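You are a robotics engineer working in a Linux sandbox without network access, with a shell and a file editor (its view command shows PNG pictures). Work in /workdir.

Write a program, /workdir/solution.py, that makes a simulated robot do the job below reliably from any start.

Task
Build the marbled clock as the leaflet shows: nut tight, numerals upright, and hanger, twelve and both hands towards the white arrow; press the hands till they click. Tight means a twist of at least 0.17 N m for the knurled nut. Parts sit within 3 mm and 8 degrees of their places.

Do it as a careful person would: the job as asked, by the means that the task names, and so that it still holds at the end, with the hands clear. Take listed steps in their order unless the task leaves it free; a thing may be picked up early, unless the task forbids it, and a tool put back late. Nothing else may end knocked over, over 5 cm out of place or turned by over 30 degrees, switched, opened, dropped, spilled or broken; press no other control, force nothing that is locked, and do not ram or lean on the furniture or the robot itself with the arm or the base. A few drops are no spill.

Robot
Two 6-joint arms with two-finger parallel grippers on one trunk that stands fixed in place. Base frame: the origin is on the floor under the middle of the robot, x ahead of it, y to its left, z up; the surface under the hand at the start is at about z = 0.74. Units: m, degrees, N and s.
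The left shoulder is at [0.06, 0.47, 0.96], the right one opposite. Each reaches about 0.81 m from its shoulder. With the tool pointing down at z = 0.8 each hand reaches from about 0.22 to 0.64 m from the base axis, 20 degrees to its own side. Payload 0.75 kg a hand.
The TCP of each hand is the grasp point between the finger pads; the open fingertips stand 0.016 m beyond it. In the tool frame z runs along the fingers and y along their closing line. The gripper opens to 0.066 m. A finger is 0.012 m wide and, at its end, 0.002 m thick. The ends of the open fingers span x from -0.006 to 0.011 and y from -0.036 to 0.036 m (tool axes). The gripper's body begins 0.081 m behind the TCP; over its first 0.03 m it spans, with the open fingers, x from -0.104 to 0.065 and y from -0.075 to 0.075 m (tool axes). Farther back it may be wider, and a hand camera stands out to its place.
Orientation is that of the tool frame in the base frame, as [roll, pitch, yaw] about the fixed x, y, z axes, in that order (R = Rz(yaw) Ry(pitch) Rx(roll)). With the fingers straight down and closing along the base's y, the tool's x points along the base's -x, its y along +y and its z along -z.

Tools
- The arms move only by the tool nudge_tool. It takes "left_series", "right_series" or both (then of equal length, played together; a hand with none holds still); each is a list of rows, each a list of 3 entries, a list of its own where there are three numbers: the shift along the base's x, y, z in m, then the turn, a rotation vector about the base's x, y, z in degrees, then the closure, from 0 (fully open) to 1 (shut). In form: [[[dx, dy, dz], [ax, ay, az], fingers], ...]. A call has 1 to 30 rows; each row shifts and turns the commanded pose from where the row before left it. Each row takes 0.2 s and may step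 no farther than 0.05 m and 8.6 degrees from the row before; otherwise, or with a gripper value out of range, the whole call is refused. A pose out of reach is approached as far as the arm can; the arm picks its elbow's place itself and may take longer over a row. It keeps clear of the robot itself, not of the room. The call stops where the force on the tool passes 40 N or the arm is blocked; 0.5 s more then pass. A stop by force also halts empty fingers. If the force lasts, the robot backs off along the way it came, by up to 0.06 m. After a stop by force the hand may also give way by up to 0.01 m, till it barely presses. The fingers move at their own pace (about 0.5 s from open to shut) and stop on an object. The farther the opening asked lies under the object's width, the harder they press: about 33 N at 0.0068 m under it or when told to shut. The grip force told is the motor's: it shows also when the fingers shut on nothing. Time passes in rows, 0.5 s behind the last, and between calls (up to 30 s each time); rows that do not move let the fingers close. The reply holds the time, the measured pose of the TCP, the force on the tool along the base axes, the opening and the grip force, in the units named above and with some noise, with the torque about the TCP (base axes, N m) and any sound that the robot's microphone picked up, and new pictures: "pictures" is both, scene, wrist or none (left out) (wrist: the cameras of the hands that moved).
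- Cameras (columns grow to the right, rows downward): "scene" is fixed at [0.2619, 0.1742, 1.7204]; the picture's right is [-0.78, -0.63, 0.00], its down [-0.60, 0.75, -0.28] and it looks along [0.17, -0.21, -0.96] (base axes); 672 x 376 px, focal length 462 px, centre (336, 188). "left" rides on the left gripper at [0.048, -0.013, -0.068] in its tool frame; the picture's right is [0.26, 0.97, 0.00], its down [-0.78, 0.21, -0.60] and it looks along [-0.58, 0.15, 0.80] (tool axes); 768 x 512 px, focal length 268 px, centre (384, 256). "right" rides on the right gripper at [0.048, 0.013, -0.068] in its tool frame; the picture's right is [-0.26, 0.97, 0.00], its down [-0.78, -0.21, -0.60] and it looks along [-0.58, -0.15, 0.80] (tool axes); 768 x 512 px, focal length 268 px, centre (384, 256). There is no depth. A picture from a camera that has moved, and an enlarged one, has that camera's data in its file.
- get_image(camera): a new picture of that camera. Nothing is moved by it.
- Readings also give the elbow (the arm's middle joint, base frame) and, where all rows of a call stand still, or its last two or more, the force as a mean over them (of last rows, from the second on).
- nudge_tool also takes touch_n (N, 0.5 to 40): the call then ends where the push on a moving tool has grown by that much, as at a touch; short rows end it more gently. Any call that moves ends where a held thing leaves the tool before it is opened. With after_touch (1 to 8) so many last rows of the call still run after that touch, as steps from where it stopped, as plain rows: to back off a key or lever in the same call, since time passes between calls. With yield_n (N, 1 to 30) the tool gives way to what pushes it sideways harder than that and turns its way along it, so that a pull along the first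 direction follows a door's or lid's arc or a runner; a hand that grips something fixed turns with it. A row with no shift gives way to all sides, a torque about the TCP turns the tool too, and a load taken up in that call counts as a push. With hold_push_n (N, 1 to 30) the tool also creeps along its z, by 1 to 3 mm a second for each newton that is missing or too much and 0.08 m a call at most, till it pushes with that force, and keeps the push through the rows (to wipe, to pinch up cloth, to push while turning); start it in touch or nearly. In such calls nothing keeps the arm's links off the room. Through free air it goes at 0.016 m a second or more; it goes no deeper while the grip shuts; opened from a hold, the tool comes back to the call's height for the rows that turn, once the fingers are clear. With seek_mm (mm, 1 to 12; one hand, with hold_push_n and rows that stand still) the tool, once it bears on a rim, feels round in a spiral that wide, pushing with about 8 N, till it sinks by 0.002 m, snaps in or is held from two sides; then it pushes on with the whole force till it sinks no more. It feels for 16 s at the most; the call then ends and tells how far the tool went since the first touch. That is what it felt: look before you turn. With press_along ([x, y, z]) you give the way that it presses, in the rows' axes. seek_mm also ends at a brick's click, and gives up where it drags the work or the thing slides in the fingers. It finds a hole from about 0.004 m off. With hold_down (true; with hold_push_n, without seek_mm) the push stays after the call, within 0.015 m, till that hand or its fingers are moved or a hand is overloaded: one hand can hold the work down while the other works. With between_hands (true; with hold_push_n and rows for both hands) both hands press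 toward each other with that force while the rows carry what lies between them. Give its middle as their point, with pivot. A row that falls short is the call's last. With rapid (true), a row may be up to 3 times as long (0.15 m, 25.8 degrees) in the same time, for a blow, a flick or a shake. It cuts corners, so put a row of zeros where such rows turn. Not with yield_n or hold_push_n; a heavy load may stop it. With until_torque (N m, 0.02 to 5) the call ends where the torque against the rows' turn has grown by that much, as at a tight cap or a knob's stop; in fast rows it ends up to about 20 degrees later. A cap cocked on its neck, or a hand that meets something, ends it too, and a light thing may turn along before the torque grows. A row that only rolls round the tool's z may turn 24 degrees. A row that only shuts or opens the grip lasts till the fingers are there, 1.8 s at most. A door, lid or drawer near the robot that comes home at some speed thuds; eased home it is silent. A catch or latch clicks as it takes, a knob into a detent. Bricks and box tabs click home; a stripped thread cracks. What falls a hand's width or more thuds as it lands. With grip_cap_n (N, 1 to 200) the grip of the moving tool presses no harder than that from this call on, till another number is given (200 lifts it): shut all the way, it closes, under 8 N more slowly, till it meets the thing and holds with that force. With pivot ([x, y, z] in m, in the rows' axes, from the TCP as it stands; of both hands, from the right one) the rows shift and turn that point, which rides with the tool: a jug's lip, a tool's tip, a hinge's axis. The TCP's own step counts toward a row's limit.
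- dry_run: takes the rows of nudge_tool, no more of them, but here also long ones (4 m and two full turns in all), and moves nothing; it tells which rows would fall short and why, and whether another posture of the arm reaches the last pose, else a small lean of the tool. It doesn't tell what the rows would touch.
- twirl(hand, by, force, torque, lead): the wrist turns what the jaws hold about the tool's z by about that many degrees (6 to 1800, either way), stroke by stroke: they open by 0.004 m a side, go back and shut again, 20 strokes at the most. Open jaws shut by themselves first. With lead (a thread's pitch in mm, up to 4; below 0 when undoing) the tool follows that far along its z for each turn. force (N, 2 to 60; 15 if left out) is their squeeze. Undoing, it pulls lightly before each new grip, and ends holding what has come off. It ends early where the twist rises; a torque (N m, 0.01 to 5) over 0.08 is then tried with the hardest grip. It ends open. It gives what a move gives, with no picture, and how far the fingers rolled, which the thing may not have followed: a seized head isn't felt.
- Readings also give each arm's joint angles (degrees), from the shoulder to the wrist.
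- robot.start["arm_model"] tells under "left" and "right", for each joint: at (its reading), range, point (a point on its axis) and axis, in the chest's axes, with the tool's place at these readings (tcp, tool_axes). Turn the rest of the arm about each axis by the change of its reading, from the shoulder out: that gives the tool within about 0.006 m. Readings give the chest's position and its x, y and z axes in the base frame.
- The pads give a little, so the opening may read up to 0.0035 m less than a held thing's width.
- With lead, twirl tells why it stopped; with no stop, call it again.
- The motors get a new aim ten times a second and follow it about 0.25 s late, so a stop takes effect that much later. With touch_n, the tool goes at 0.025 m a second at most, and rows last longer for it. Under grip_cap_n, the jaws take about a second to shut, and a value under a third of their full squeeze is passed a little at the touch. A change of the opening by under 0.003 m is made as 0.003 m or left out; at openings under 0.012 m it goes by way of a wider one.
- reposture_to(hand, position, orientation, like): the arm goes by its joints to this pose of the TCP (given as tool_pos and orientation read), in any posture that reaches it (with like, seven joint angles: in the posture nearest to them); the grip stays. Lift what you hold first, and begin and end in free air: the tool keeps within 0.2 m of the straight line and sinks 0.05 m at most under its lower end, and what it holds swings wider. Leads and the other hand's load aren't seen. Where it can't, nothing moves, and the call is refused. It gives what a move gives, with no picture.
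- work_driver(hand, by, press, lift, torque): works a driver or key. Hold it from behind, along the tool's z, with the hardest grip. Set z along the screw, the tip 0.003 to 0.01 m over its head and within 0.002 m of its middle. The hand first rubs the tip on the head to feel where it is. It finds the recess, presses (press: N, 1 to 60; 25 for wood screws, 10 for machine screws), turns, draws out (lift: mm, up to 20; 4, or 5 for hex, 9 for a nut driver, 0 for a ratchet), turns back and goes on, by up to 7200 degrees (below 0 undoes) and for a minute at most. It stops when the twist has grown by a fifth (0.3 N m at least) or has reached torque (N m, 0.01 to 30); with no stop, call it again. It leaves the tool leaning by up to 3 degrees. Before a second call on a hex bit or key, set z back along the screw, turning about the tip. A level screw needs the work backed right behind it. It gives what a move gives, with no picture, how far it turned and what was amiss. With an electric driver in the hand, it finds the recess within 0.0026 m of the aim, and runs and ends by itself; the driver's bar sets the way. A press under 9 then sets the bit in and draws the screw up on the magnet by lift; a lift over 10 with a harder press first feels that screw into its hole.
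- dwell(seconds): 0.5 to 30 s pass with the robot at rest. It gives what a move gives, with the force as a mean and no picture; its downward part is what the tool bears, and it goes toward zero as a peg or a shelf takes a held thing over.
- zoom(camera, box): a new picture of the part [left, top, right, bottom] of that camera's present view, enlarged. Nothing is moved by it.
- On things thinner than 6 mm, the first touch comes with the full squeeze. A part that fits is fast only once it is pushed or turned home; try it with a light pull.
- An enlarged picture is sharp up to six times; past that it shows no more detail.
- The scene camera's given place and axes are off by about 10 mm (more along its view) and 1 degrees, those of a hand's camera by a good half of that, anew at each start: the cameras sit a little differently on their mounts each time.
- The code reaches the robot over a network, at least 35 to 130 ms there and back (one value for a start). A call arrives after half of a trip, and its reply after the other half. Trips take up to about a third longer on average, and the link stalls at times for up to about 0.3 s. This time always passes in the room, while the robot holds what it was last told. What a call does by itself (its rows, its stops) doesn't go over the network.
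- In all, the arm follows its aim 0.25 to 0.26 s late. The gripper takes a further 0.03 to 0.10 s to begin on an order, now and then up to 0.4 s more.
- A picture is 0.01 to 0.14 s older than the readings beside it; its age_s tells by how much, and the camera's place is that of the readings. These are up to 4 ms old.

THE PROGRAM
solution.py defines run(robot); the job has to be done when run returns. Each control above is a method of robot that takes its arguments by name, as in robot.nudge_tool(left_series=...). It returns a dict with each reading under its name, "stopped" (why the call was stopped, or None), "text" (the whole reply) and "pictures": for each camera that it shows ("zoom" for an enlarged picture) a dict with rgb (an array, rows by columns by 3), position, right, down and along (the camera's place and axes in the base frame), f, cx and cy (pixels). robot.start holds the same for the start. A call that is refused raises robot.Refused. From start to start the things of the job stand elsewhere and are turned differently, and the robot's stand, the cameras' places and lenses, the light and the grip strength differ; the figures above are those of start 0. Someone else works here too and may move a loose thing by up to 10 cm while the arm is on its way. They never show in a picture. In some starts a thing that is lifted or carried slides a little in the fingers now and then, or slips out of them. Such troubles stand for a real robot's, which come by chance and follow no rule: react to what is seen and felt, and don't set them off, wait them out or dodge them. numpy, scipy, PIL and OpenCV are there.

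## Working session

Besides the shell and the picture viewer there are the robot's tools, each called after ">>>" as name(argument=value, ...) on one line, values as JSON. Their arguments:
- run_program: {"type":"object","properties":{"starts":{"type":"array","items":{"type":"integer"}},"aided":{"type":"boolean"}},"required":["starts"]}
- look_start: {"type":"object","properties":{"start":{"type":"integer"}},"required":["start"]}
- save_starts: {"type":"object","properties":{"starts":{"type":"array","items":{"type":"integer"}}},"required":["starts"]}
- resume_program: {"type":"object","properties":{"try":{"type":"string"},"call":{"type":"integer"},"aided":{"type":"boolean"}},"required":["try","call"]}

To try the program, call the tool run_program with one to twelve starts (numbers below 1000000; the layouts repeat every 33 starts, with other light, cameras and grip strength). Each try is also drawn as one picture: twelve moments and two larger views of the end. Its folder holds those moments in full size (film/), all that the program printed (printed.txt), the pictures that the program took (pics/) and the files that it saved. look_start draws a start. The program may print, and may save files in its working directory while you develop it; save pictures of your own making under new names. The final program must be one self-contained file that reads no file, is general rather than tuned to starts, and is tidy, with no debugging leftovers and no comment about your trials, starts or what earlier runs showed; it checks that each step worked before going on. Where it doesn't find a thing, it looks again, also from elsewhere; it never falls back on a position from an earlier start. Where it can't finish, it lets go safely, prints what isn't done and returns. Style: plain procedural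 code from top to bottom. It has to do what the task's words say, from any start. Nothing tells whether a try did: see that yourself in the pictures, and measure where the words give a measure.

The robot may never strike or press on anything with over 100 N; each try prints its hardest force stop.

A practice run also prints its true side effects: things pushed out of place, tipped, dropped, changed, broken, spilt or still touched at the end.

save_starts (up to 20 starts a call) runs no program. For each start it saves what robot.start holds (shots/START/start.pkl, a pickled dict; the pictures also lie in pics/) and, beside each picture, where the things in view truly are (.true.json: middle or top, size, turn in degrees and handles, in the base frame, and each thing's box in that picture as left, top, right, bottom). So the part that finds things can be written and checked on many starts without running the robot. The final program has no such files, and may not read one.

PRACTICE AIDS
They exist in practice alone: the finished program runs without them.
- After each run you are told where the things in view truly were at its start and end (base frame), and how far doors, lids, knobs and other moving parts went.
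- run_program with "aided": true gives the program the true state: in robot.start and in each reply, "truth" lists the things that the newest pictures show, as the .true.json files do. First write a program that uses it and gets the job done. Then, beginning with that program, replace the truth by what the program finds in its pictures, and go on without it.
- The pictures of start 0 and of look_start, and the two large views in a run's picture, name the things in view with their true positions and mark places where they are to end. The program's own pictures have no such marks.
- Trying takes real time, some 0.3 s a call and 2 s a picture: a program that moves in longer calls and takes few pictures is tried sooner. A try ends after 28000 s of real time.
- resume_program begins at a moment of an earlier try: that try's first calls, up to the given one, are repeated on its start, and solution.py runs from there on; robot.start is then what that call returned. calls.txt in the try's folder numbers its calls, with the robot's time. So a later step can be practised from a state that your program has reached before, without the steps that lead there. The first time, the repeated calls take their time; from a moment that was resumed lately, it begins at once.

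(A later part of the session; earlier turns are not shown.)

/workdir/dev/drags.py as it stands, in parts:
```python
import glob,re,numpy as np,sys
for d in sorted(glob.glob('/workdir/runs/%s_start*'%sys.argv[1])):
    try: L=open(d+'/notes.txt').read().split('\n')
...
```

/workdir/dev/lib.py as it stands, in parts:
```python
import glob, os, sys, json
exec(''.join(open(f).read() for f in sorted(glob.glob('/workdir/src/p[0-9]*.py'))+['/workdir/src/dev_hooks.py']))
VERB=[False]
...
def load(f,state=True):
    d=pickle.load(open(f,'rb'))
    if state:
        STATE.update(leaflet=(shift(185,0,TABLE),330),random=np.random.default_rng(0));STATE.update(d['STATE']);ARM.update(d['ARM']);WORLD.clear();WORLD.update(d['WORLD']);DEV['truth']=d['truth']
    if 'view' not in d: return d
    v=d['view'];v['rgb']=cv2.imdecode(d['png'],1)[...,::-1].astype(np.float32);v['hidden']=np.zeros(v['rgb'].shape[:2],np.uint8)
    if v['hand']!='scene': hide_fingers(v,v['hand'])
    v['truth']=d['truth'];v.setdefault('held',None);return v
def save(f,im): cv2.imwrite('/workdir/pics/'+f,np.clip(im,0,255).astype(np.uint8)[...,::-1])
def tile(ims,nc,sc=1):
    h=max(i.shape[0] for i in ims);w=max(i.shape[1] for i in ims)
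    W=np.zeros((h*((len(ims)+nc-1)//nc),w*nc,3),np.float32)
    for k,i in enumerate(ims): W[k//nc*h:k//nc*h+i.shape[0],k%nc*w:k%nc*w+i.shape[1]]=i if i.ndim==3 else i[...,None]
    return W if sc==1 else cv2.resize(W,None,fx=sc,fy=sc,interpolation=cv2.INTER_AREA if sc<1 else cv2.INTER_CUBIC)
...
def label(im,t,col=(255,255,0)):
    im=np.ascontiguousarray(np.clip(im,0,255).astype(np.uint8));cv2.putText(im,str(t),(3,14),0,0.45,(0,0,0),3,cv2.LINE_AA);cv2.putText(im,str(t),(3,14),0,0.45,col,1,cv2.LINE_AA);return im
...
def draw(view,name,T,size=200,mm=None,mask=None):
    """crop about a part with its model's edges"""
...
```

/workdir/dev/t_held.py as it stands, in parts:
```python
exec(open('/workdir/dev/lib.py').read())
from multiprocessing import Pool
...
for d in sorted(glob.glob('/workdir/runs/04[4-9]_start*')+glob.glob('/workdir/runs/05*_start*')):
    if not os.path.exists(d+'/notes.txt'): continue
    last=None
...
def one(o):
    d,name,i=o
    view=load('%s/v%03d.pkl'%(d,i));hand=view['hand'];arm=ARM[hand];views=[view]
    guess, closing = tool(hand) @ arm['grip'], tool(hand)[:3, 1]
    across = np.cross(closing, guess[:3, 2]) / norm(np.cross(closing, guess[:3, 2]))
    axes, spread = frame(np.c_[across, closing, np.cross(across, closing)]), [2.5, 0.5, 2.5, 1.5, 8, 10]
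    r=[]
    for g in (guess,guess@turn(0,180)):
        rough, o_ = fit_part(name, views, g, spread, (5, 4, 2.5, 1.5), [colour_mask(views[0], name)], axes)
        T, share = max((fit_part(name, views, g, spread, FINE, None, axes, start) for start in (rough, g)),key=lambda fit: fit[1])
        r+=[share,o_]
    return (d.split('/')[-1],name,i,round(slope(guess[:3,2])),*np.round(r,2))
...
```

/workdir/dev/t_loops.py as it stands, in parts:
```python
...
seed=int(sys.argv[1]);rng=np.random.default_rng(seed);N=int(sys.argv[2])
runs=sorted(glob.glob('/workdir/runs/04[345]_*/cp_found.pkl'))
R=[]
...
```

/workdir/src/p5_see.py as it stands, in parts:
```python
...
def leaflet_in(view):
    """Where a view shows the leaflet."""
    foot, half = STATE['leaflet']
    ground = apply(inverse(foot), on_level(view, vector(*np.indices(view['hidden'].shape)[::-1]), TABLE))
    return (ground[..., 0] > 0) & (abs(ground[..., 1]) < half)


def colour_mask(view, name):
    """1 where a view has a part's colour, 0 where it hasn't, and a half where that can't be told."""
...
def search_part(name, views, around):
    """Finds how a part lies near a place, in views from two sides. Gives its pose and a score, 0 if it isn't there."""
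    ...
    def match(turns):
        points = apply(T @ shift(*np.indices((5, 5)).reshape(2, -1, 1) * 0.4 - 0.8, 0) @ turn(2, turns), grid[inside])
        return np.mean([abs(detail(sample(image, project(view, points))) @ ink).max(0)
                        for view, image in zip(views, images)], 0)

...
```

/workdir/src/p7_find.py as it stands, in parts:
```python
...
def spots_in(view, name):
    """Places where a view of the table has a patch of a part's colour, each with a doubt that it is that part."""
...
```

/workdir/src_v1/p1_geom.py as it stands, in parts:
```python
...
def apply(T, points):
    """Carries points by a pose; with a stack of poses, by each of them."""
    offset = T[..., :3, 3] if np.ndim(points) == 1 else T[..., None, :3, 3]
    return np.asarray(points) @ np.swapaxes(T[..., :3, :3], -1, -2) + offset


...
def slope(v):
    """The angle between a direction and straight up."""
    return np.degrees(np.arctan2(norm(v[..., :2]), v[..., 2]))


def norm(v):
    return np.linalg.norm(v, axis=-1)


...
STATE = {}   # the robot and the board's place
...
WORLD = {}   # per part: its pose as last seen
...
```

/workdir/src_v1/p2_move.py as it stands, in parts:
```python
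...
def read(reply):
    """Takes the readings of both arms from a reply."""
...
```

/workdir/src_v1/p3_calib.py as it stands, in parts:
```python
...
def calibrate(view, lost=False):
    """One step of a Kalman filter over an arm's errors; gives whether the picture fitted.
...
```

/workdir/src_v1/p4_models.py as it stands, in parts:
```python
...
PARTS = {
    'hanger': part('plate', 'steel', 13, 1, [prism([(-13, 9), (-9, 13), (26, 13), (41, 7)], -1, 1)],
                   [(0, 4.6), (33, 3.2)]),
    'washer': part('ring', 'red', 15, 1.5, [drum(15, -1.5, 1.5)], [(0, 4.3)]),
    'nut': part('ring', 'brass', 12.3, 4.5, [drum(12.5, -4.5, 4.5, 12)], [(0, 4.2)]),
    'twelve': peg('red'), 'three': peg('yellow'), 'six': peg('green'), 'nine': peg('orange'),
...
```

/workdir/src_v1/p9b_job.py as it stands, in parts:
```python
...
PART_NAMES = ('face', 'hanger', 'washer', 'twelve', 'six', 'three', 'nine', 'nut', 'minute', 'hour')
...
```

```bash
cd /workdir; sed -i 's/return (ground\[..., 0\] > 0) & /return (ground[..., 0] > 3) \& /' src/p5_see.py; grep -n "ground\[" src/p5_see.py; cat > dev/t_spots.py <<'E'
"""rank of the true spot among the first survey's spots, old code against new"""
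import sys,subprocess
SRC=sys.argv[1]
exec(open('/workdir/dev/lib.py').read().replace('/workdir/src/p[0-9]','/workdir/%s/p[0-9]'%SRC))
from multiprocessing import Pool
def one(d):
    try:
        L=open(d+'/notes.txt').read().split('CHECKPOINT found')[0].split('\n')
        ids=[int(l.split()[2]) for l in L if ' pic ' in l and l.endswith('survey')][:4]
        cp=pickle.load(open(d+'/cp_found.pkl','rb'))
    except Exception as e: return None
    if len(ids)<4: return None
    V=[]
    for i in ids:
        v=load(d+'/v%03d.pkl'%i);calibrate(v);V.append(v)
    WORLD.clear();STATE['leaflet']=cp['STATE'].get('leaflet',STATE['leaflet'])
    out={}
    for n in PART_NAMES:
        if n not in cp['WORLD']: continue
        if n in('hanger','nut','minute','hour'):
            S=sorted([s for v in V for s in spots_in(v,n)],key=lambda s:s[0]);U=[]
            p=apply(cp['WORLD'][n],PARTS[n]['core'])
            for s in S:
                if all(norm(s[1]-u[1])>20 for u in U) and s[0]<4: U.append(s)
            r=[i for i,s in enumerate(U) if norm((s[1]-p)[:2])<22]
            out[n]=(r[0] if r else 99, round(float(U[r[0]][0]),1) if r else 0)
        WORLD[n]=cp['WORLD'][n]
    return d.split('/')[-1],out
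D=[d for r in ('043','044','045','046','047','048','049','050','051') for d in sorted(glob.glob('/workdir/runs/%s_start*'%r))]
with Pool(2) as P: R=dict(o for o in P.map(one,D) if o)
pickle.dump(R,open('/tmp/spots_%s.pkl'%SRC,'wb'));print(len(R))
E
time python3 dev/t_spots.py src; time python3 dev/t_spots.py src_v1; python3 - <<'E'
import pickle,collections
a,b=[pickle.load(open('/tmp/spots_%s.pkl'%s,'rb')) for s in('src_v1','src')]
for n in('hanger','nut','minute','hour'):
    print(n,'old',sorted(collections.Counter(a[d][n][0] for d in a if n in a[d]).items()),'new',sorted(collections.Counter(b[d][n][0] for d in b if n in b[d]).items()))
    for d in a:
        if n in a[d] and (a[d][n][0]!=b[d][n][0] or b[d][n][0]>1): print('   ',d,int(d.split('start')[1])%33,a[d][n],b[d][n])
E
```

```text
41:    return (ground[..., 0] > 3) & (abs(ground[..., 1]) < half)
96
96
hanger old [(0, 96)] new [(0, 96)]
nut old [(0, 96)] new [(0, 96)]
minute old [(0, 95), (8, 1)] new [(0, 96)]
    043_start0 0 (8, 3.2) (0, 0.3)
hour old [(0, 93), (1, 3)] new [(0, 93), (1, 3)]
real	1m42.683s
user	1m49.880s
sys	0m16.026s

real	1m26.591s
user	1m29.933s
sys	0m10.015s
```

```bash
cd /workdir; cat > dev/t_close.py <<'E'
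"""close searches of saved runs again with the present code"""
exec(open('/workdir/dev/lib.py').read())
import re
from multiprocessing import Pool
out=[]
for r in ('043','044','045','046','047','048','049','050','051'):
  for d in sorted(glob.glob('/workdir/runs/%s_start*'%r)):
    f=d+'/notes.txt'
    if not os.path.exists(f): continue
    pics=[];tr=None
    for l in open(f):
        m=re.match(r'\s*[\d.]+ pic (\d+) \w+ (\w*)',l)
        if m: pics.append((int(m[1]),m[2]))
        m=re.match(r'\s*[\d.]+ try (\w+) \[(.*?)\]',l)
        if m: tr=(m[1],[float(x) for x in m[2].split()])
        m=re.match(r'\s*[\d.]+ search (minute|hanger|nut) \[(.*?)\] tilt ([\d.]+) outline ([\d.]+) share ([\d.]+) gap ([-\d.]+) ([\d.]+) ([-\d.]+)',l)
        if m and tr and tr[0]==m[1] and len(pics)>3 and pics[-1][1].startswith('inspect') and os.path.exists(d+'/v%03d.pkl'%pics[-1][0]):
            if tr[1][0]>85: out.append((d,m[1],pics[-3][0],pics[-1][0],tr[1],[float(x) for x in m[2].split()],float(m[3]),float(m[8])))
            tr=None
R=[]
def note(*a): R.append(a)
def one(o):
    d,name,a,b,p,res,tilt,sc=o
    vs=[load('%s/v%03d.pkl'%(d,i)) for i in (a,b)]
    WORLD.pop(name,None)
    T,s=search_part(name,vs,np.array(p))
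    return (d.split('/')[-1],name,np.round(p[:2]),'old',np.round(res),round(tilt),sc,'new',np.round(T[:3,3]),round(slope(T[:3,2])),round(R[-1][-1],2),s>0,round(float(norm(T[:3,3]-res)),1))
out=[o for k,o in enumerate(out) if o[1]!='hanger' or k%4==0]
print(len(out))
with Pool(2) as P: res=P.map(one,out)
for o in res:
    if o[-1]>0.3 or abs(o[6]-o[10])>0.05: print(*o)
E
time python3 dev/t_close.py
```

```text
142
044_start23 minute [200.  87.] old [224.  98. 790.] 137 -3.7 new [218. 105. 787.] 47 -0.87 False 9.5
046_start107 minute [ 164. -136.] old [ 192. -116.  798.] 43 -0.9 new [ 159. -130.  758.] 0 1.04 True 53.8
046_start107 minute [208.  -8.] old [233.  -8. 807.] 180 -1.99 new [201. -17. 749.] 90 0.74 False 67.2
046_start107 minute [ 217. -134.] old [ 205. -108.  795.] 179 -1.87 new [ 238. -136.  797.] 47 -1.21 False 43.1
046_start115 minute [109.  17.] old [108.  15. 758.] 0 1.18 new [108.  15. 756.] 3 1.19 True 1.3
048_start15 nut [127.  17.] old [123.  16. 760.] 20 0.49 new [122.  18. 765.] 67 0.5 False 5.1
048_start15 nut [233.  82.] old [205.  55. 787.] 90 -0.82 new [211.  56. 745.] 0 0.28 False 42.5
048_start15 nut [234.  36.] old [208.  46. 789.] 90 -0.77 new [220.  35. 771.] 42 -0.21 False 24.5
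048_start15 nut [223.  64.] old [203.  44. 784.] 44 -0.92 new [198.  40. 791.] 41 -0.91 False 9.1
050_start239 minute [ 196. -158.] old [ 210. -141.  802.] 180 0.08 new [ 194. -160.  746.] 180 1.11 True 60.9
050_start239 minute [ 198. -160.] old [ 193. -162.  750.] 39 0.81 new [ 195. -160.  746.] 180 1.1 True 5.4
050_start239 minute [ 195. -159.] old [ 208. -137.  778.] 44 -0.34 new [ 194. -160.  746.] 180 1.16 True 41.6
050_start239 minute [ 197. -165.] old [ 194. -160.  746.] 180 0.83 new [ 195. -160.  746.] 180 1.21 True 0.9
050_start239 minute [ 203. -161.] old [ 201. -135.  770.] 90 0.24 new [ 203. -161.  755.] 27 0.73 False 30.8
050_start239 minute [213. -68.] old [206. -82. 774.] 93 -0.32 new [200. -39. 772.] 90 0.22 False 43.8
050_start239 minute [ 118. -135.] old [ 119. -130.  770.] 45 0.11 new [ 119. -129.  770.] 47 0.11 False 0.5
050_start239 minute [ 203. -169.] old [ 213. -143.  751.] 41 -1.54 new [ 198. -162.  752.] 41 0.74 False 24.4
050_start239 minute [ 207. -135.] old [ 210. -135.  755.] 90 -1.23 new [ 198. -163.  749.] 153 0.75 False 31.5
050_start239 minute [ 201. -162.] old [ 211. -136.  753.] 90 -1.3 new [ 201. -164.  755.] 0 0.71 False 30.1
050_start239 minute [212.  -8.] old [236.  -9. 814.] 45 -2.09 new [196. -30. 789.] 90 -0.28 False 51.3
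050_start239 minute [ 202. -165.] old [ 225. -132.  797.] 0 -1.32 new [ 200. -162.  747.] 170 0.96 True 63.1
050_start239 minute [189. 263.] old [197. 266. 804.] 180 -0.27 new [190. 261. 773.] 90 -0.15 False 32.4
051_start338 minute [ 164. -135.] old [ 192. -119.  797.] 44 -1.15 new [ 160. -130.  757.] 0 1.12 True 52.1
051_start338 minute [ 203. -148.] old [ 219. -137.  751.] 90 0.18 new [ 227. -142.  795.] 136 -1.15 False 45.0
051_start338 minute [208.  -8.] old [239. -13. 799.] 44 -1.21 new [201. -17. 748.] 90 0.75 False 63.5
051_start371 minute [ 163. -135.] old [ 162. -130.  755.] 135 0.79 new [ 160. -130.  757.] 0 1.0 True 3.6
051_start404 minute [ 181. -142.] old [ 212. -135.  765.] 38 -0.14 new [ 160. -130.  757.] 0 1.04 True 52.8
051_start404 minute [209. -60.] old [208. -86. 773.] 47 -0.28 new [200. -31. 765.] 46 0.3 False 56.0
real	0m46.199s
user	1m8.729s
sys	0m3.655s
```

```bash
cd /workdir; cat > /tmp/t4.py <<'E'
src=open('/workdir/dev/t_close.py').read().split("out=[o for k,o")[0]
exec(src)
sel=[o for o in out if o[1]=='minute' and o[4][0]>195 and any(k in o[0] for k in('start107','start338','start239'))]
ims=[]
for o in sel:
    d,name,a,b,p,res,tilt,sc=o
    vs=[load('%s/v%03d.pkl'%(d,i)) for i in (a,b)]
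    WORLD.pop(name,None)
    T,s=search_part(name,vs,np.array(p))
    r=R[-1]
    if r[-1]>.6:
        print(d[-12:],np.round(p),np.round(T[:3,3]),'tilt %d outline %.2f share %.2f gap %.1f score %.2f'%(r[4],r[6],r[8],r[10],r[-1]),s>0, DEV['truth'].get('minute hand',{}).get('centre'))
        if len(ims)<24: ims+=[label(draw(v,name,T,220,90,m),d[-8:]+' %.2f'%r[-1]) for v in vs for m in (None,colour_mask(v,name))]
save('b.png',tile(ims,8 if 0 else 4))
E
python3 /tmp/t4.py
```

```text
046_start107 [208.  -8. 747.] [201. -17. 749.] tilt 89 outline 0.95 share 0.28 gap -0.0 score 0.74 False [0.56, -0.001, 0.757]
050_start239 [ 196. -158.  747.] [ 194. -160.  746.] tilt 179 outline 0.75 share 0.74 gap -0.0 score 1.11 True [0.602, -0.03, 0.745]
050_start239 [ 198. -160.  747.] [ 195. -160.  746.] tilt 179 outline 0.79 share 0.60 gap 0.0 score 1.10 True [0.602, -0.03, 0.745]
050_start239 [ 195. -159.  747.] [ 194. -160.  746.] tilt 179 outline 0.77 share 0.77 gap -0.0 score 1.16 True [0.602, -0.03, 0.745]
050_start239 [ 197. -165.  747.] [ 195. -160.  746.] tilt 179 outline 0.81 share 0.80 gap 0.0 score 1.21 True [0.602, -0.03, 0.745]
050_start239 [ 203. -161.  747.] [ 203. -161.  755.] tilt 27 outline 0.60 share 0.42 gap 0.0 score 0.73 False [0.605, -0.033, 0.743]
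050_start239 [ 203. -169.  747.] [ 198. -162.  752.] tilt 40 outline 0.65 share 0.41 gap 0.0 score 0.74 False [0.605, -0.033, 0.743]
050_start239 [ 207. -135.  747.] [ 198. -163.  749.] tilt 153 outline 0.54 share 0.48 gap -0.0 score 0.75 False [0.605, -0.033, 0.743]
050_start239 [ 201. -162.  747.] [ 201. -164.  755.] tilt 0 outline 0.52 share 0.45 gap 9.5 score 0.71 False [0.605, -0.033, 0.743]
050_start239 [ 202. -165.  747.] [ 200. -162.  747.] tilt 169 outline 0.59 share 0.67 gap 0.3 score 0.96 True [0.605, -0.033, 0.743]
051_start338 [208.  -8. 747.] [201. -17. 748.] tilt 89 outline 0.80 share 0.35 gap -0.0 score 0.75 False [0.56, -0.001, 0.757]
```

View /workdir/pics/b.png

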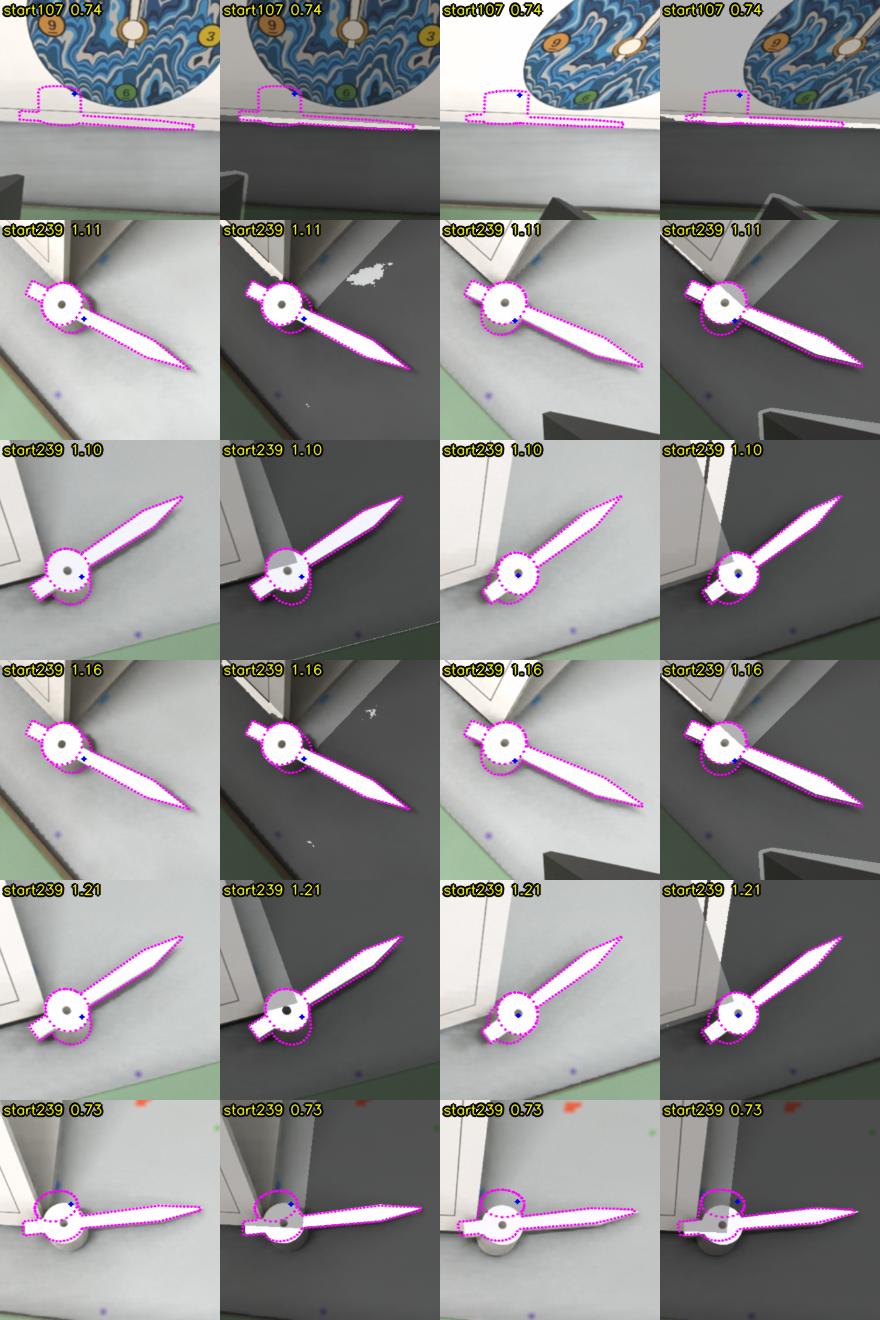

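```bash
cd /workdir; sed -i 's/return (ground\[..., 0\] > 3) & (abs(ground\[..., 1\]) < half)/return (ground[..., 0] > 0) \& (abs(ground[..., 1]) < half - 10)/' src/p5_see.py; grep -n "ground\[" src/p5_see.py; python3 /tmp/t4.py; python3 dev/t_close.py; python3 dev/t_spots.py src;  python3 - <<'E'
import pickle,collections
a,b=[pickle.load(open('/tmp/spots_%s.pkl'%s,'rb')) for s in('src_v1','src')]
for n in('hanger','nut','minute','hour'):
    print(n,'old',sorted(collections.Counter(a[d][n][0] for d in a if n in a[d]).items()),'new',sorted(collections.Counter(b[d][n][0] for d in b if n in b[d]).items()))
    for d in a:
        if n in a[d] and (a[d][n][0]!=b[d][n][0] or b[d][n][0]>1): print('   ',d,int(d.split('start')[1])%33,a[d][n],b[d][n])
E
```

```text
41:    return (ground[..., 0] > 0) & (abs(ground[..., 1]) < half - 10)
050_start239 [ 196. -158.  747.] [ 194. -160.  746.] tilt 179 outline 0.77 share 0.74 gap -0.0 score 1.13 True [0.602, -0.03, 0.745]
050_start239 [ 198. -160.  747.] [ 195. -160.  746.] tilt 179 outline 0.81 share 0.61 gap 0.0 score 1.12 True [0.602, -0.03, 0.745]
050_start239 [ 195. -159.  747.] [ 194. -160.  746.] tilt 179 outline 0.77 share 0.77 gap 0.0 score 1.16 True [0.602, -0.03, 0.745]
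050_start239 [ 197. -165.  747.] [ 195. -160.  746.] tilt 179 outline 0.81 share 0.80 gap 0.0 score 1.21 True [0.602, -0.03, 0.745]
050_start239 [ 203. -161.  747.] [ 204. -159.  745.] tilt 0 outline 0.80 share 0.33 gap -0.0 score 0.79 False [0.605, -0.033, 0.743]
050_start239 [ 203. -169.  747.] [ 200. -162.  746.] tilt 170 outline 0.60 share 0.73 gap -0.5 score 1.02 True [0.605, -0.033, 0.743]
050_start239 [ 207. -135.  747.] [ 198. -163.  749.] tilt 153 outline 0.56 share 0.48 gap -0.0 score 0.76 True [0.605, -0.033, 0.743]
050_start239 [ 201. -162.  747.] [ 200. -162.  746.] tilt 170 outline 0.61 share 0.77 gap -0.5 score 1.08 True [0.605, -0.033, 0.743]
050_start239 [ 202. -165.  747.] [ 198. -163.  749.] tilt 151 outline 0.60 share 0.46 gap -0.0 score 0.76 True [0.605, -0.033, 0.743]
142
044_start23 minute [200.  87.] old [224.  98. 790.] 137 -3.7 new [216. 101. 798.] 46 -1.17 False 11.5
046_start107 minute [ 164. -136.] old [ 192. -116.  798.] 43 -0.9 new [ 159. -130.  758.] 0 1.04 True 53.8
046_start107 minute [208.  -8.] old [233.  -8. 807.] 180 -1.99 new [200.  17. 804.] 42 -1.42 False 42.1
046_start107 minute [ 217. -134.] old [ 205. -108.  795.] 179 -1.87 new [ 249. -150.  785.] 90 -0.68 False 60.7
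046_start115 minute [109.  17.] old [108.  15. 758.] 0 1.18 new [108.  15. 756.] 3 1.19 True 1.3
048_start15 nut [127.  17.] old [123.  16. 760.] 20 0.49 new [122.  18. 765.] 67 0.5 False 5.1
048_start15 nut [233.  82.] old [205.  55. 787.] 90 -0.82 new [211.  56. 745.] 0 0.28 False 42.5
048_start15 nut [234.  36.] old [208.  46. 789.] 90 -0.77 new [220.  35. 771.] 42 -0.21 False 24.5
048_start15 nut [223.  64.] old [203.  44. 784.] 44 -0.92 new [201.  38. 744.] 0 0.16 False 40.2
050_start239 minute [ 196. -158.] old [ 210. -141.  802.] 180 0.08 new [ 194. -160.  746.] 180 1.13 True 60.9
050_start239 minute [ 198. -160.] old [ 193. -162.  750.] 39 0.81 new [ 195. -160.  746.] 180 1.12 True 5.4
050_start239 minute [ 195. -159.] old [ 208. -137.  778.] 44 -0.34 new [ 194. -160.  746.] 180 1.16 True 41.6
050_start239 minute [ 197. -165.] old [ 194. -160.  746.] 180 0.83 new [ 195. -160.  746.] 180 1.21 True 0.9
050_start239 minute [ 203. -161.] old [ 201. -135.  770.] 90 0.24 new [ 204. -159.  745.] 0 0.79 False 34.9
050_start239 minute [213. -68.] old [206. -82. 774.] 93 -0.32 new [206. -94. 804.] 132 -1.25 False 32.0
050_start239 minute [ 118. -135.] old [ 119. -130.  770.] 45 0.11 new [ 119. -129.  770.] 47 0.11 False 0.5
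050_start239 minute [ 203. -169.] old [ 213. -143.  751.] 41 -1.54 new [ 200. -162.  746.] 170 1.02 True 23.9
050_start239 minute [ 207. -135.] old [ 210. -135.  755.] 90 -1.23 new [ 198. -163.  749.] 153 0.76 True 31.6
050_start239 minute [ 201. -162.] old [ 211. -136.  753.] 90 -1.3 new [ 200. -162.  746.] 170 1.08 True 29.4
050_start239 minute [212.  -8.] old [236.  -9. 814.] 45 -2.09 new [199.  14. 803.] 44 -1.39 False 45.2
050_start239 minute [ 202. -165.] old [ 225. -132.  797.] 0 -1.32 new [ 198. -163.  749.] 151 0.76 True 62.7
050_start239 minute [189. 263.] old [197. 266. 804.] 180 -0.27 new [202. 235. 798.] 135 -1.21 False 31.8
051_start338 minute [ 164. -135.] old [ 192. -119.  797.] 44 -1.15 new [ 160. -130.  757.] 0 1.12 True 52.1
051_start338 minute [ 203. -148.] old [ 219. -137.  751.] 90 0.18 new [ 227. -134.  797.] 90 -1.21 False 46.6
051_start338 minute [208.  -8.] old [239. -13. 799.] 44 -1.21 new [201.   2. 804.] 46 -1.39 False 40.9
051_start371 minute [ 163. -135.] old [ 162. -130.  755.] 135 0.79 new [ 160. -130.  757.] 0 1.0 True 3.6
051_start404 minute [ 181. -142.] old [ 212. -135.  765.] 38 -0.14 new [ 160. -130.  757.] 0 1.04 True 52.8
051_start404 minute [209. -60.] old [208. -86. 773.] 47 -0.28 new [206. -34. 798.] 135 -1.1 False 58.2
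96
hanger old [(0, 96)] new [(0, 96)]
nut old [(0, 96)] new [(0, 96)]
minute old [(0, 95), (8, 1)] new [(0, 96)]
    043_start0 0 (8, 3.2) (0, 0.3)
hour old [(0, 93), (1, 3)] new [(0, 93), (1, 3)]
```

```bash
cd /workdir; ls runs/052_start1004 runs/053_start1021 | head -30; sed -n 1,12p runs/052_start1004/calls.txt | cut -c1-200; grep -ci "stop\|left the" runs/052_start1004/calls.txt; awk '{$1="";$2="";print}' runs/052_start1004/calls.txt | cut -c1-40 | sed 's/[0-9.]\+//g' | sort | uniq -c | sort -rn | head -20
```

```text
runs/052_start1004:
calls.txt
film
film.png
pics
printed.txt
solution.py

runs/053_start1021:
calls.txt
film
film.png
pics
printed.txt
solution.py
1 0.8 s nudge_tool
2 1.6 s reposture_to
3 5.7 s nudge_tool
4 6.5 s nudge_tool
5 7.3 s reposture_to
6 11.9 s nudge_tool
7 18.8 s nudge_tool
8 22.2 s nudge_tool
9 22.3 s get_image
10 24.7 s nudge_tool
11 24.8 s get_image
12 31.7 s nudge_tool
0
    871   s nudge_tool
    132   s get_image
     90   s zoom
      4   s reposture_to
```

```bash
cd /workdir; cat src/p9a_handle.py
```

```text
# ---------------------------------------------------------------- taking and putting

# How far over its seat a part meets the opening that takes it.
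ENTRY = {'hanger': 35.0, 'washer': 31.0, 'face': 33.5, 'nut': 20.0, 'hour': 13.5, 'minute': 4.5,
         **dict.fromkeys(PEGS, 7.0)}
FINE = (1.5, 1.0, 0.7, 0.5)
WRIST = np.array([0, 0, 0, 1, 1, 0])


def backed(T, distance):
    """The tool's pose drawn back along the fingers, and as much upward unless the face is over them."""
    way = np.array([0, 0, not under_face(fingertips(T) + ring(6, 0))]) - T[:3, 2]
    return shift(*way / norm(way) * distance) @ T


def settle(hand, T, tolerance=0.8):
    """Goes to T in free air, and again while the readings show the fingertips off it."""
    for _ in range(4):
        glide(hand, T, 5)
        if norm(miss(hand, T)) < tolerance:
            break


def relax(hand):
    """Takes back what the command leads the joints by, so that the tool stops pushing."""
    arm = ARM[hand]
    send(hand, [arm['q'] + arm['lag']], False)
    arm['slack'] = within_slack(arm['command'] - arm['lag'] - arm['q'], arm['q'])


def holding(hand):
    return ARM[hand]['opening'] > 4.5


def look_again(hand, name):
    """Finds a part from just over the place where it was seen. None if it no longer lies there."""
    view = look(hand)
    if name == 'face':
        return fit_face(view, WORLD[name], [3, 3, 1, 1, 1, 3])
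    views, spread = [zoom_on(hand, np.vstack(bodies_at(name, WORLD[name])))], [3, 3, 1, 1.5, 1.5, 4]
    rough, outline_share = fit_part(name, views, WORLD[name], spread, (4, 2.5, 1.5), [colour_mask(views[0], name)])
    T, share = max((fit_part(name, views, WORLD[name], spread, FINE, start=start) for start in (rough, WORLD[name])),
                   key=lambda fit: fit[1])
    note('again', name, untwist(inverse(WORLD[name]) @ T), outline_share, share)  #DEV
    return T if share + 0.5 * outline_share > 0.6 else None


def measure_held(hand):
    """Finds how the part sits between the fingers. Gives whether that could be seen."""
    arm = ARM[hand]
    name = arm['holds']
    DEV['tag'] = 'held_' + name  #DEV
    if name == 'face':
        T = fit_face(snap(hand), tool(hand) @ arm['grip'], [3, 3, 3, 4, 4, 3])
    else:
        views = [zoom_on(hand, apply(tool(hand) @ arm['grip'], 1.15 * np.vstack(PARTS[name]['bodies'])))]
        guess, closing = tool(hand) @ arm['grip'], tool(hand)[:3, 1]
        across = np.cross(closing, guess[:3, 2]) / norm(np.cross(closing, guess[:3, 2]))
        axes, spread = frame(np.c_[across, closing, np.cross(across, closing)]), [2.5, 0.5, 2.5, 1.5, 8, 10]
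        rough, _ = fit_part(name, views, guess, spread, (5, 4, 2.5, 1.5), [colour_mask(views[0], name)], axes)
        T, share = max((fit_part(name, views, guess, spread, FINE, None, axes, start) for start in (rough, guess)),
                       key=lambda fit: fit[1])
        T, match = read_numeral(name, views, T) if name in PEGS else (T, 1.0)
        note('held', name, untwist(inverse(guess) @ T), 'outline', _, 'share', share, 'match', match, 'opening', arm['opening'])  #DEV
        T = T if share > 0.4 and match > 0.8 else None
    if T is not None:
        arm['grip'] = inverse(tool(hand)) @ T
    return T is not None


def let_go(hand):
    """Opens the fingers, draws them off and gives where the part was."""
    arm = ARM[hand]
    place = (tool(hand) @ arm['grip'])[:3, 3]
    relax(hand)
    set_opening(hand, widths(arm['holds'])[1], False)
    way = raised if arm['holds'] == 'face' else backed
    arm['holds'] = None
    glide(hand, way(tool(hand), 10), 3, False)
    glide(hand, raised(aim(hand), 20))
    return place


def approach(hand, name, G):
    """Brings the open fingers near a grasp and looks at the part again. Gives its pose, None if it has gone."""
    use(hand)
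    ARM[hand]['asked'] = widths(name)[1]
    travel(hand, backed(WORLD[name] @ G, 28))
    DEV['tag'] = 'pick_' + name  #DEV
    P = look_again(hand, name)
    del WORLD[name]
    return P


def drag(name, doubt):
    """Slides a part that can't be taken towards open ground, under the shut fingertips. Gives where it went."""
    place = apply(WORLD[name], PARTS[name]['core'])
    hand, G, way = plan_drag(name, doubt)
    P = approach(hand, name, G) if hand else WORLD.pop(name)
    if hand is None or P is None:
        return place
    set_opening(hand, 0, grip_cap_n=200)
    settle(hand, raised(P @ G, 6))
    glide(hand, raised(P @ G, -5), 2, False)
    note('drag', name, way, 'height', -miss(hand, P @ G)[2], ARM[hand]['force'])  #DEV
    glide(hand, shift(*way) @ aim(hand), 3, False)
    glide(hand, raised(aim(hand), 25), 4)
    board_may_have_slid(2.0)
    return place + 0.7 * way


def take_hold(hand, name, G, true=True):
    """Shuts the fingers on a part. Gives whether they hold it; for a true grasp, by the width that it has there."""
    arm = ARM[hand]
    P = approach(hand, name, G)
    if P is None:
        return False
    T = P @ G
    if name == 'face':
        settle(hand, raised(T, 7))
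        trim(hand, raised(T, 7), 0.4)
    else:
        settle(hand, backed(T, 14), 1.2)
        settle(hand, backed(T, 5))
    glide(hand, T, 2, False)
    if name != 'face' and miss(hand, T)[2] < -1.5:
        glide(hand, raised(aim(hand), miss(hand, T)[2]), 2, False)
    x, _, z = apply(inverse(tool(hand)), P[:3, 3])
    grip = frame(inverse(G)[:3, :3], [x, inverse(G)[1, 3], z])
    arm.update(holds=name, origin=P, grip=grip, first_grip=grip)
    m = miss(hand, T)  #DEV
    set_opening(hand, 0, False, grip_cap_n=10 if name == 'washer' else 200)
    note('picked', name, 'miss', m, 'opening', arm['opening'], 'q', arm['q'])  #DEV
    if not holding(hand) or true and arm['opening'] < 0.6 * widths(name)[0]:
        let_go(hand)
    return arm['holds'] is not None


def pick(hand, name, G, true):
    """Takes a part by a grasp, slides it from under the face if need be, and lifts it. Gives whether it is held."""
    arm = ARM[hand]
    if take_hold(hand, name, G, true):
        while under_face(np.vstack(bodies_at(name, arm['origin']))):
            outward = shift(*(arm['origin'] - WORLD['face'])[:2, 3] * 6 / from_face(arm['origin'][:3, 3]), 0.3)
            arm['origin'] = outward @ arm['origin']
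            glide(hand, outward @ aim(hand), 3, False)
        glide(hand, raised(aim(hand), 8), 2, False)
        glide(hand, raised(aim(hand), 24), 5)
        if holding(hand):
            return True
        let_go(hand)
    return False


def carry(hand, pose):
    """Brings the held part to a pose in free air. Gives whether it is there and still held."""
    arm = ARM[hand]
    height = TRAVEL_HEIGHT + 30 * (PARTS[arm['holds']]['kind'] == 'pointer')
    for _ in range(3):
        stopped = travel(hand, pose @ inverse(arm['grip']), height)['stopped']
        if not (stopped and 'left the tool' in stopped and holding(hand)):
            break
    return holding(hand) and not stopped


def set_down(hand, pose, measured):
    """Lowers the held part till it touches the board at a pose. Gives whether it has got there."""
    arm = ARM[hand]
    if not carry(hand, raised(pose, 22)):
        return False
    look(hand)
    planned = arm['grip']
    if measured and measure_held(hand) and best_target(hand, arm['holds'], pose[None])[1] == np.inf:
        arm['grip'] = planned
    T = pose @ inverse(arm['grip'])
    settle(hand, raised(T, 6), 1.5)
    glide(hand, raised(T, -1.5), 2, False)
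    return True


def lower(hand, seat):
    """Lowers the held part to its seat. Gives whether it got there.

    The arm pushes it down lightly, while the wrist keeps it over the seat and, where it is held up,
    slides it round in a widening spiral, pulling as hard as the friction needs.
    """
    arm = ARM[hand]
    name, point, T = arm['holds'], arm['grip'][:3, 3], seat @ inverse(arm['grip'])
    error = miss(hand, T)
    wanted = lowest = -error[2]
    stuck, pull = 0, 0.5
    while holding(hand) and stuck < 30:
        height, radius = -error[2], 0.3 + 0.08 * stuck
        if name in STATE['clicked'] or height < min(1 + 0.6 * stuck, ENTRY[name] / 2 + 0.06 * stuck, 3.4):
            return True
        wanted = max(min(wanted, height - 3 - stuck / 10), -3 - stuck / 10)
        q = joints_for(hand, raised(T, wanted))
        q[3:5] += (arm['q'] - joints_for(hand, raised(T, wanted if stuck else height)))[3:5]
        q[5] += 2.5 * np.sin(stuck) * (name in PEGS and stuck > 3)
        path = [q + wrist_bend(hand, error)]
        if stuck:
            push = vector(0, 0, 0.6 * (wanted - height))
            path = [q + wrist_bend(hand, error + radius * way) + WRIST * yield_for(hand, point, push + pull * way)
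                    for way in turn(2, 120 * stuck + np.array([0, 40, 80]))[:, :3, 0]]
        send(hand, commands_along(hand, path), wanted > ENTRY[name] + 2 and not stuck)
        slid, error = norm((miss(hand, T) - error)[:2]), miss(hand, T)
        note('lower', stuck, 'wanted', wanted, 'height', -error[2], 'off', -error[:2], 'pull', pull, 'F', arm['force'])  #DEV
        pull = np.clip(pull + 0.3 * (1.73 * radius - slid) * (stuck > 0), 0, 2.5)
        stuck, lowest = (0, -error[2]) if -error[2] < lowest - 1.3 else (stuck + 1, lowest)
    return False


def point_along(hand, seat):
    """Turns the held part about its hole till it points the way of its seat. Gives whether it does."""
    arm = ARM[hand]
    for attempt in range(4):
        relax(hand)
        if not attempt or PARTS[arm['holds']]['kind'] != 'pointer':   # the flats of a hub don't slip
            measure_held(hand)
        T = tool(hand) @ arm['grip']
        error = wrap(bearing(seat[:3, 0]) - bearing(T[:3, 0]))
        note('point', error, T[:3, 3], slope(T[:3, 2]))  #DEV
        if abs(error) < 1.5:
            break
        glide(hand, shift(*T[:3, 3]) @ turn(2, error) @ shift(*-T[:3, 3]) @ aim(hand), 2, False)
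    return abs(error) < 4


def follow_face(view):
    """Refits the face on the clock. Gives how far above its true height it appears."""
    T = fit_face(view, WORLD['face'], [1.5, 1.5, 1, 0.3, 0.3, 3])
    if T is None:
        return 0.0
    WORLD['face'] = shift(*T[:2, 3], FACE_TOP) @ turn(2, bearing(T[:3, 0]))
    return T[2, 3] - FACE_TOP


def sight_seat(hand, name, near):
    """Looks at the clock and the held part. Gives its place that is most like a pose; None if the grip won't do."""
    DEV['tag'] = 'over_' + name  #DEV
    view = look(hand)
    offset = follow_face(view) if STATE['face_on'] else 0.0
    if not measure_held(hand):
        return None
    seat, cost = best_target(hand, name, places(name), 10 * abs(places(name) - near)[:, :3, :3].max((1, 2)))
    return raised(seat, offset) if np.isfinite(cost) else None


def is_fast(hand):
    """Pulls the held part up a little and puts it back. Gives whether the clock came along."""
    relax(hand)
    start = aim(hand)
    glide(hand, raised(start, 12), 2, False)
    T = fit_face(snap(hand), raised(WORLD['face'], 4), [1.5, 1.5, 5, 2, 2, 3])
    glide(hand, start, 2, False)
    note('fast', None if T is None else untwist(T))  #DEV
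    return T is not None and T[2, 3] > FACE_TOP + 2.5


def press(hand):
    """Presses the held hand down its shaft, harder and harder, till it clicks. Gives whether it is fast.

    The wrist is kept from giving way meanwhile.
    """
    arm = ARM[hand]
    name = arm['holds']
    start, drift = arm['q'], np.zeros(6)
    for force in (6, 9, 12, 15, 19, 23, 28, 34, 40):
        if name in STATE['clicked'] or not holding(hand):
            break
        lead = yield_for(hand, arm['grip'][:3, 3], np.array([0, 0, -force]))
        if send(hand, [start + arm['lag'] + lead + within_slack(3 * lead, start) - drift], False)['stopped']:
            break
        drift[3:] += 0.8 * (arm['q'] - start)[3:]
        note('press', force, untwist(tool(hand) @ arm['grip']), arm['force'], arm['q'] - start, arm['opening'])  #DEV
    if name not in STATE['clicked'] and holding(hand) and is_fast(hand):
        STATE['clicked'].add(name)
    return name in STATE['clicked']


def bring_home(hand, name, seat):
    """Lowers the held part to its seat, points it, and presses it if it is a hand. Gives whether it is home."""
    kind = PARTS[name]['kind']
    home = lower(hand, seat)
    if home and kind not in ('ring', 'peg'):
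        pointed = point_along(hand, seat)
        if kind == 'pointer':
            home = name in STATE['clicked'] or pointed and press(hand)
    board_may_have_slid(1.0)
    return home


def put_on(hand, name, seat):
    """Carries the held part on to the clock. Gives False if it must be set down and taken anew for that."""
    arm = ARM[hand]
    ahead = (seat @ inverse(arm['grip']))[:2, 0]
    for _ in range(3):
        over = carry(hand, shift(*ahead * -27 * (name in PEGS), ENTRY[name] + 14) @ seat)
        seat = sight_seat(hand, name, seat) if over else None
        if seat is None:
            break
        settle(hand, raised(seat, ENTRY[name] + 9) @ inverse(arm['grip']), 2.0)
        if bring_home(hand, name, seat) or not holding(hand):
            return True
        relax(hand)
        glide(hand, raised(tool(hand), miss(hand, seat @ inverse(arm['grip']))[2] + ENTRY[name] + 10), 3, False)
    return not holding(hand)


def put_back(hand):
    """Sets the held part down where it was taken."""
    arm = ARM[hand]
    if holding(hand):
        arm['grip'] = arm['first_grip']
        set_down(hand, arm['origin'], False)


def move(name, aside, doubt):
    """Takes a part and puts it on its seat, or down again where it can be taken better. Gives where it was let go."""
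    origin = WORLD[name]
    hand, G, true, S, onward = plan(name, aside, doubt)
    if hand is None:
        return drag(name, doubt)
    if not pick(hand, name, G, true):
        return apply(origin, PARTS[name]['core'])
    arm = ARM[hand]
    measured = true and measure_held(hand)
    seat, direct = best_target(hand, name, places(name))
    stage, staged = best_target(hand, name, S, onward)
    note('targets', name, 'direct', direct, 'staged', staged, measured)  #DEV
    grip = arm['grip']
    if aside or not measured or direct >= staged or not put_on(hand, name, seat):
        arm['grip'] = grip
        if staged == np.inf:
            arm['grip'], measured = arm['first_grip'], False
            stage, staged = best_target(hand, name, S, onward)
        if staged == np.inf or not set_down(hand, stage, measured):
            put_back(hand)
    return let_go(hand)


def reseat(name, doubt):
    """Brings home a part that is on the shaft already, without taking it off. Gives where it is."""
    pose = WORLD[name]
    cost, hand, G = first_grasp(name, *grasps(name), room_for(name), doubt)
    note('reseat', name, hand, untwist(pose))  #DEV
    if np.isfinite(cost) and take_hold(hand, name, G):
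        seat = sight_seat(hand, name, pose)
        if seat is not None:
            bring_home(hand, name, seat)
        let_go(hand)
    return pose[:3, 3]
```

```bash
cd /workdir; cat src/p2_move.py
```

```text
# ---------------------------------------------------------------- moving

SAG = np.array([0.0, -1.1, -0.4, 0.0, -0.3, 0.0])
TRAVEL_HEIGHT = 842.0


def slack_at(q):
    """A joint stays put until its command has moved so far, either way; the shoulder's load adds to that."""
    return np.array([0.22, 0.47 + 0.0062 * max(q[1], 10), 0.35, 0.07, 0.1, 0.18])


def within_slack(lead, q):
    return np.clip(lead, -slack_at(q), slack_at(q))


def listen(reply):
    """Notes a click of the part that is being handled."""
    if re.search('heard:.*(snap|click)', reply['text']):
        STATE['clicked'].add(STATE['handling'])
        note('HEARD', STATE['handling'], reply['text'][-200:].split('\n')[-1], 'left_tool_pos' in reply or 'right_tool_pos' in reply)  #DEV


def read(reply):
    """Takes the readings of both arms from a reply."""
    listen(reply)
    for hand, arm in ARM.items():
        if hand + '_tool_pos' not in reply:
            continue
        rotation = Rotation.from_euler('xyz', reply[hand + '_orientation'], degrees=True).as_matrix()
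        arm['read'] = frame(rotation, np.array(reply[hand + '_tool_pos']) * 1000)
        arm['q'], arm['link'] = backward(hand, arm['read']), None
        arm['opening'] = reply[hand + '_opening'] * 1000
        arm['force'] = np.array(reply[hand + '_wrist_force'])  #DEV
    STATE['time'] = reply['time']  #DEV
    return reply


def rows_to(hand, goal):
    """The rows of nudge_tool that lead the joints' command to a goal; what rounding leaves over is carried on."""
    arm = ARM[hand]
    for count in itertools.count(1):
        poses = [forward(hand, q) for q in np.linspace(arm['command'], goal, count + 1)]
        if all(norm(step[:3]) < 45 and norm(step[3:]) < 8.3
               for step in (untwist(inverse(A) @ B) for A, B in zip(poses, poses[1:]))):
            break
    rows = []
    for T in poses[1:]:
        step = np.round(T[:3, 3] - arm['sent'][:3, 3], 1)
        rotation = np.round(untwist(T @ inverse(arm['sent']))[3:], 2)
        arm['sent'] = frame(twist(np.r_[0, 0, 0, rotation])[:3, :3] @ arm['sent'][:3, :3], arm['sent'][:3, 3] + step)
        rows.append([list(step / 1000), list(rotation), float(1 - arm['asked'] / WIDEST)])
    arm['slack'] = within_slack(arm['slack'] + goal - arm['command'], goal)
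    arm['command'] = goal
    return rows


def assume_command(hand, command, in_step):
    arm = ARM[hand]
    arm['command'], arm['sent'], arm['in_step'] = command, forward(hand, command), in_step


def send(hand, commands, free=True, **options):
    """Leads the joints' command through a list of values. A free move ends with nothing in the tool's way."""
    arm = ARM[hand]
    rows = [row for goal in commands for row in rows_to(hand, np.clip(goal, JOINT_LOW, JOINT_HIGH))]
    for first in range(0, len(rows), 30):
        reply = read(STATE['robot'].nudge_tool(**{hand + '_series': rows[first:first + 30]}, **options))
        trace('send', hand, reply, len(rows), options)  #DEV
        if reply['stopped']:
            assume_command(hand, arm['q'] + arm['lag'] + arm['slack'], False)
            return reply
    behind = arm['command'] - arm['slack'] - arm['q'] - arm['lag']
    if free and abs(behind).max() < 3:
        arm['lag'] += 0.7 * behind
    elif free:
        note('BEHIND', hand, behind, arm['q'])  #DEV
        arm['in_step'] = False
    return reply


def commands_along(hand, path):
    """The commands that make the joints follow a path, with their slack taken up ahead of each move."""
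    arm = ARM[hand]
    slack, last, commands = arm['slack'], arm['command'] - arm['lag'] - arm['slack'], []
    for q in path:
        step = q - last
        moving = abs(step) > 0.02
        slack = np.where(moving, np.sign(step) * slack_at(q), slack)
        last = np.where(moving, q, last)
        commands.append(last + arm['lag'] + slack)
    return commands


def line(hand, A, B, step):
    """The joint angles along the straight line from tool pose A to B, without A itself."""
    a, b = fingertips(A), fingertips(B)
    rotation = untwist(inverse(A) @ B)[3:]
    count = int(max(1, np.ceil(norm(b - a) / step), np.ceil(norm(rotation) / min(step, 8))))
    path = []
    for t in np.arange(1, count + 1) / count:
        R = (A @ twist(np.r_[0, 0, 0, rotation * t]))[:3, :3]
        path.append(joints_for(hand, frame(R, a + (b - a) * t - R @ TIP)))
    return path


def aim(hand):
    """The pose that the tool would have if nothing were in its way."""
    arm = ARM[hand]
    return tool_at(hand, arm['command'] - arm['lag'] - arm['slack'])


def glide(hand, T, step=8.0, free=True, **options):
    """Moves straight to T by so many mm a row."""
    return send(hand, commands_along(hand, line(hand, aim(hand), T, step)), free, **options)


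def set_posture(hand, q):
    """Goes to the joint angles q in free air and makes the command known again."""
    arm = ARM[hand]
    T = forward(hand, q + SAG)
    orientation = Rotation.from_matrix(T[:3, :3]).as_euler('xyz', degrees=True)
    try:
        read(STATE['robot'].reposture_to(hand=hand, position=list(T[:3, 3] / 1000), orientation=list(orientation),
                                         like=list(np.insert(q + SAG, 2, 0))))
    except STATE['robot'].Refused:
        note('REFUSED', hand, q)  #DEV
        return
    assume_command(hand, q + SAG, True)
    arm['lag'] = SAG.copy()
    arm['slack'] = within_slack(q - arm['q'], q)


def at_height(T, height):
    return raised(T, max(0.0, height - fingertips(T)[2]))


def off_leaflet(T):
    """The tool's pose drawn back as far as the gripper needs to pass the leaflet."""
    foot, half = STATE['leaflet']
    x, y, z = apply(inverse(foot) @ T, GRIPPER).T
    return shift(-((x + 12 - LEAFLET_LEAN * z) * (abs(y) < half + 20) * (z < 280)).max(initial=0), 0, 0) @ T


def travel(hand, T, height=TRAVEL_HEIGHT):
    """Goes up, over everything on the table and straight down to T."""
    arm = ARM[hand]
    here = aim(hand)
    if norm(untwist(inverse(here) @ T)[3:]) < 12 and norm((fingertips(here) - fingertips(T))[:2]) < 10:
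        return glide(hand, T, 15)
    over_here, over_there = at_height(here, height), at_height(T, height)
    path = line(hand, here, over_here, 20)
    if not arm['in_step']:
        send(hand, commands_along(hand, path))
        set_posture(hand, path[-1])
        path = path[-1:]
    start, goal = path[-1], joints_for(hand, over_there)
    path.append(start)
    count = int(np.ceil(abs((goal - start) / [4, 4, 5, 8, 8, 8]).max())) + 1
    for q in np.linspace(start, goal, count + 1)[1:]:
        between = tool_at(hand, q)
        clear = off_leaflet(at_height(between, height - 1))
        path.append(q if np.allclose(clear, between) else joints_for(hand, clear))
    if fingertips(T)[2] < height:
        path += [goal] + line(hand, over_there, T, 12)
    else:
        path[-1] = goal
    return send(hand, commands_along(hand, path))


def set_opening(hand, opening, free=True, **options):
    """Opens or shuts the fingers where the tool stands."""
    ARM[hand]['asked'] = opening
    return send(hand, [ARM[hand]['command']], free, **options)


def miss(hand, T, q=None):
    """How far the held part, or else the fingertips, are from where they would be with the tool at T."""
    arm = ARM[hand]
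    point = arm['grip'][:3, 3] if arm['holds'] else TIP
    return apply(T, point) - apply(tool_at(hand, arm['q'] if q is None else q), point)


def wrist_bend(hand, way):
    """How the wrist's first two joints must bend to take the held part, or the fingertips, so far sideways."""
    q, T = ARM[hand]['q'], tool(hand)
    levers = np.array([-miss(hand, T, q + 0.1 * e)[:2] for e in np.eye(6)[3:5]]) / 0.1
    return np.r_[0, 0, 0, np.linalg.solve(levers @ levers.T + 0.05 * np.eye(2), levers @ way[:2]), 0]


def trim(hand, T, tolerance):
    """Takes out what the tool misses T by sideways, by bending the wrist, which has the least slack."""
    arm = ARM[hand]
    for _ in range(4):
        if norm(miss(hand, T)[:2]) > tolerance:
            q = arm['command'] - arm['lag'] - arm['slack'] + wrist_bend(hand, miss(hand, T))
            send(hand, commands_along(hand, [q]))


def park(hand):
    """Swings an arm out to its own side, high over the table."""
    arm = ARM[hand]
    if arm['parked']:
        return
    q = np.array([-5.0, -9.0, 108.0, 0.0, 75.0, np.clip(arm['q'][5], -150, 150)])
    travel(hand, tool_at(hand, q), max(TRAVEL_HEIGHT + 40, min(fingertips(tool(hand))[2], 950)))
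    arm['parked'] = True


def use(hand):
    """Clears the table for one arm."""
    park(OTHER[hand])
    ARM[hand]['parked'] = False


STIFFNESS = np.array([43, 265, 227, 10.4, 37, 10.4])   # of the joints, in N m a radian


def yield_for(hand, point, force):
    """How far the joints' command must lead them for a point of the tool to push with a force."""
    q = ARM[hand]['q']
    here = apply(tool_at(hand, q), point)
    levers = np.array([apply(tool_at(hand, q + 0.1 * e), point) - here for e in np.eye(6)]) / np.radians(0.1) / 1000
    return np.degrees(levers @ force / STIFFNESS)
```

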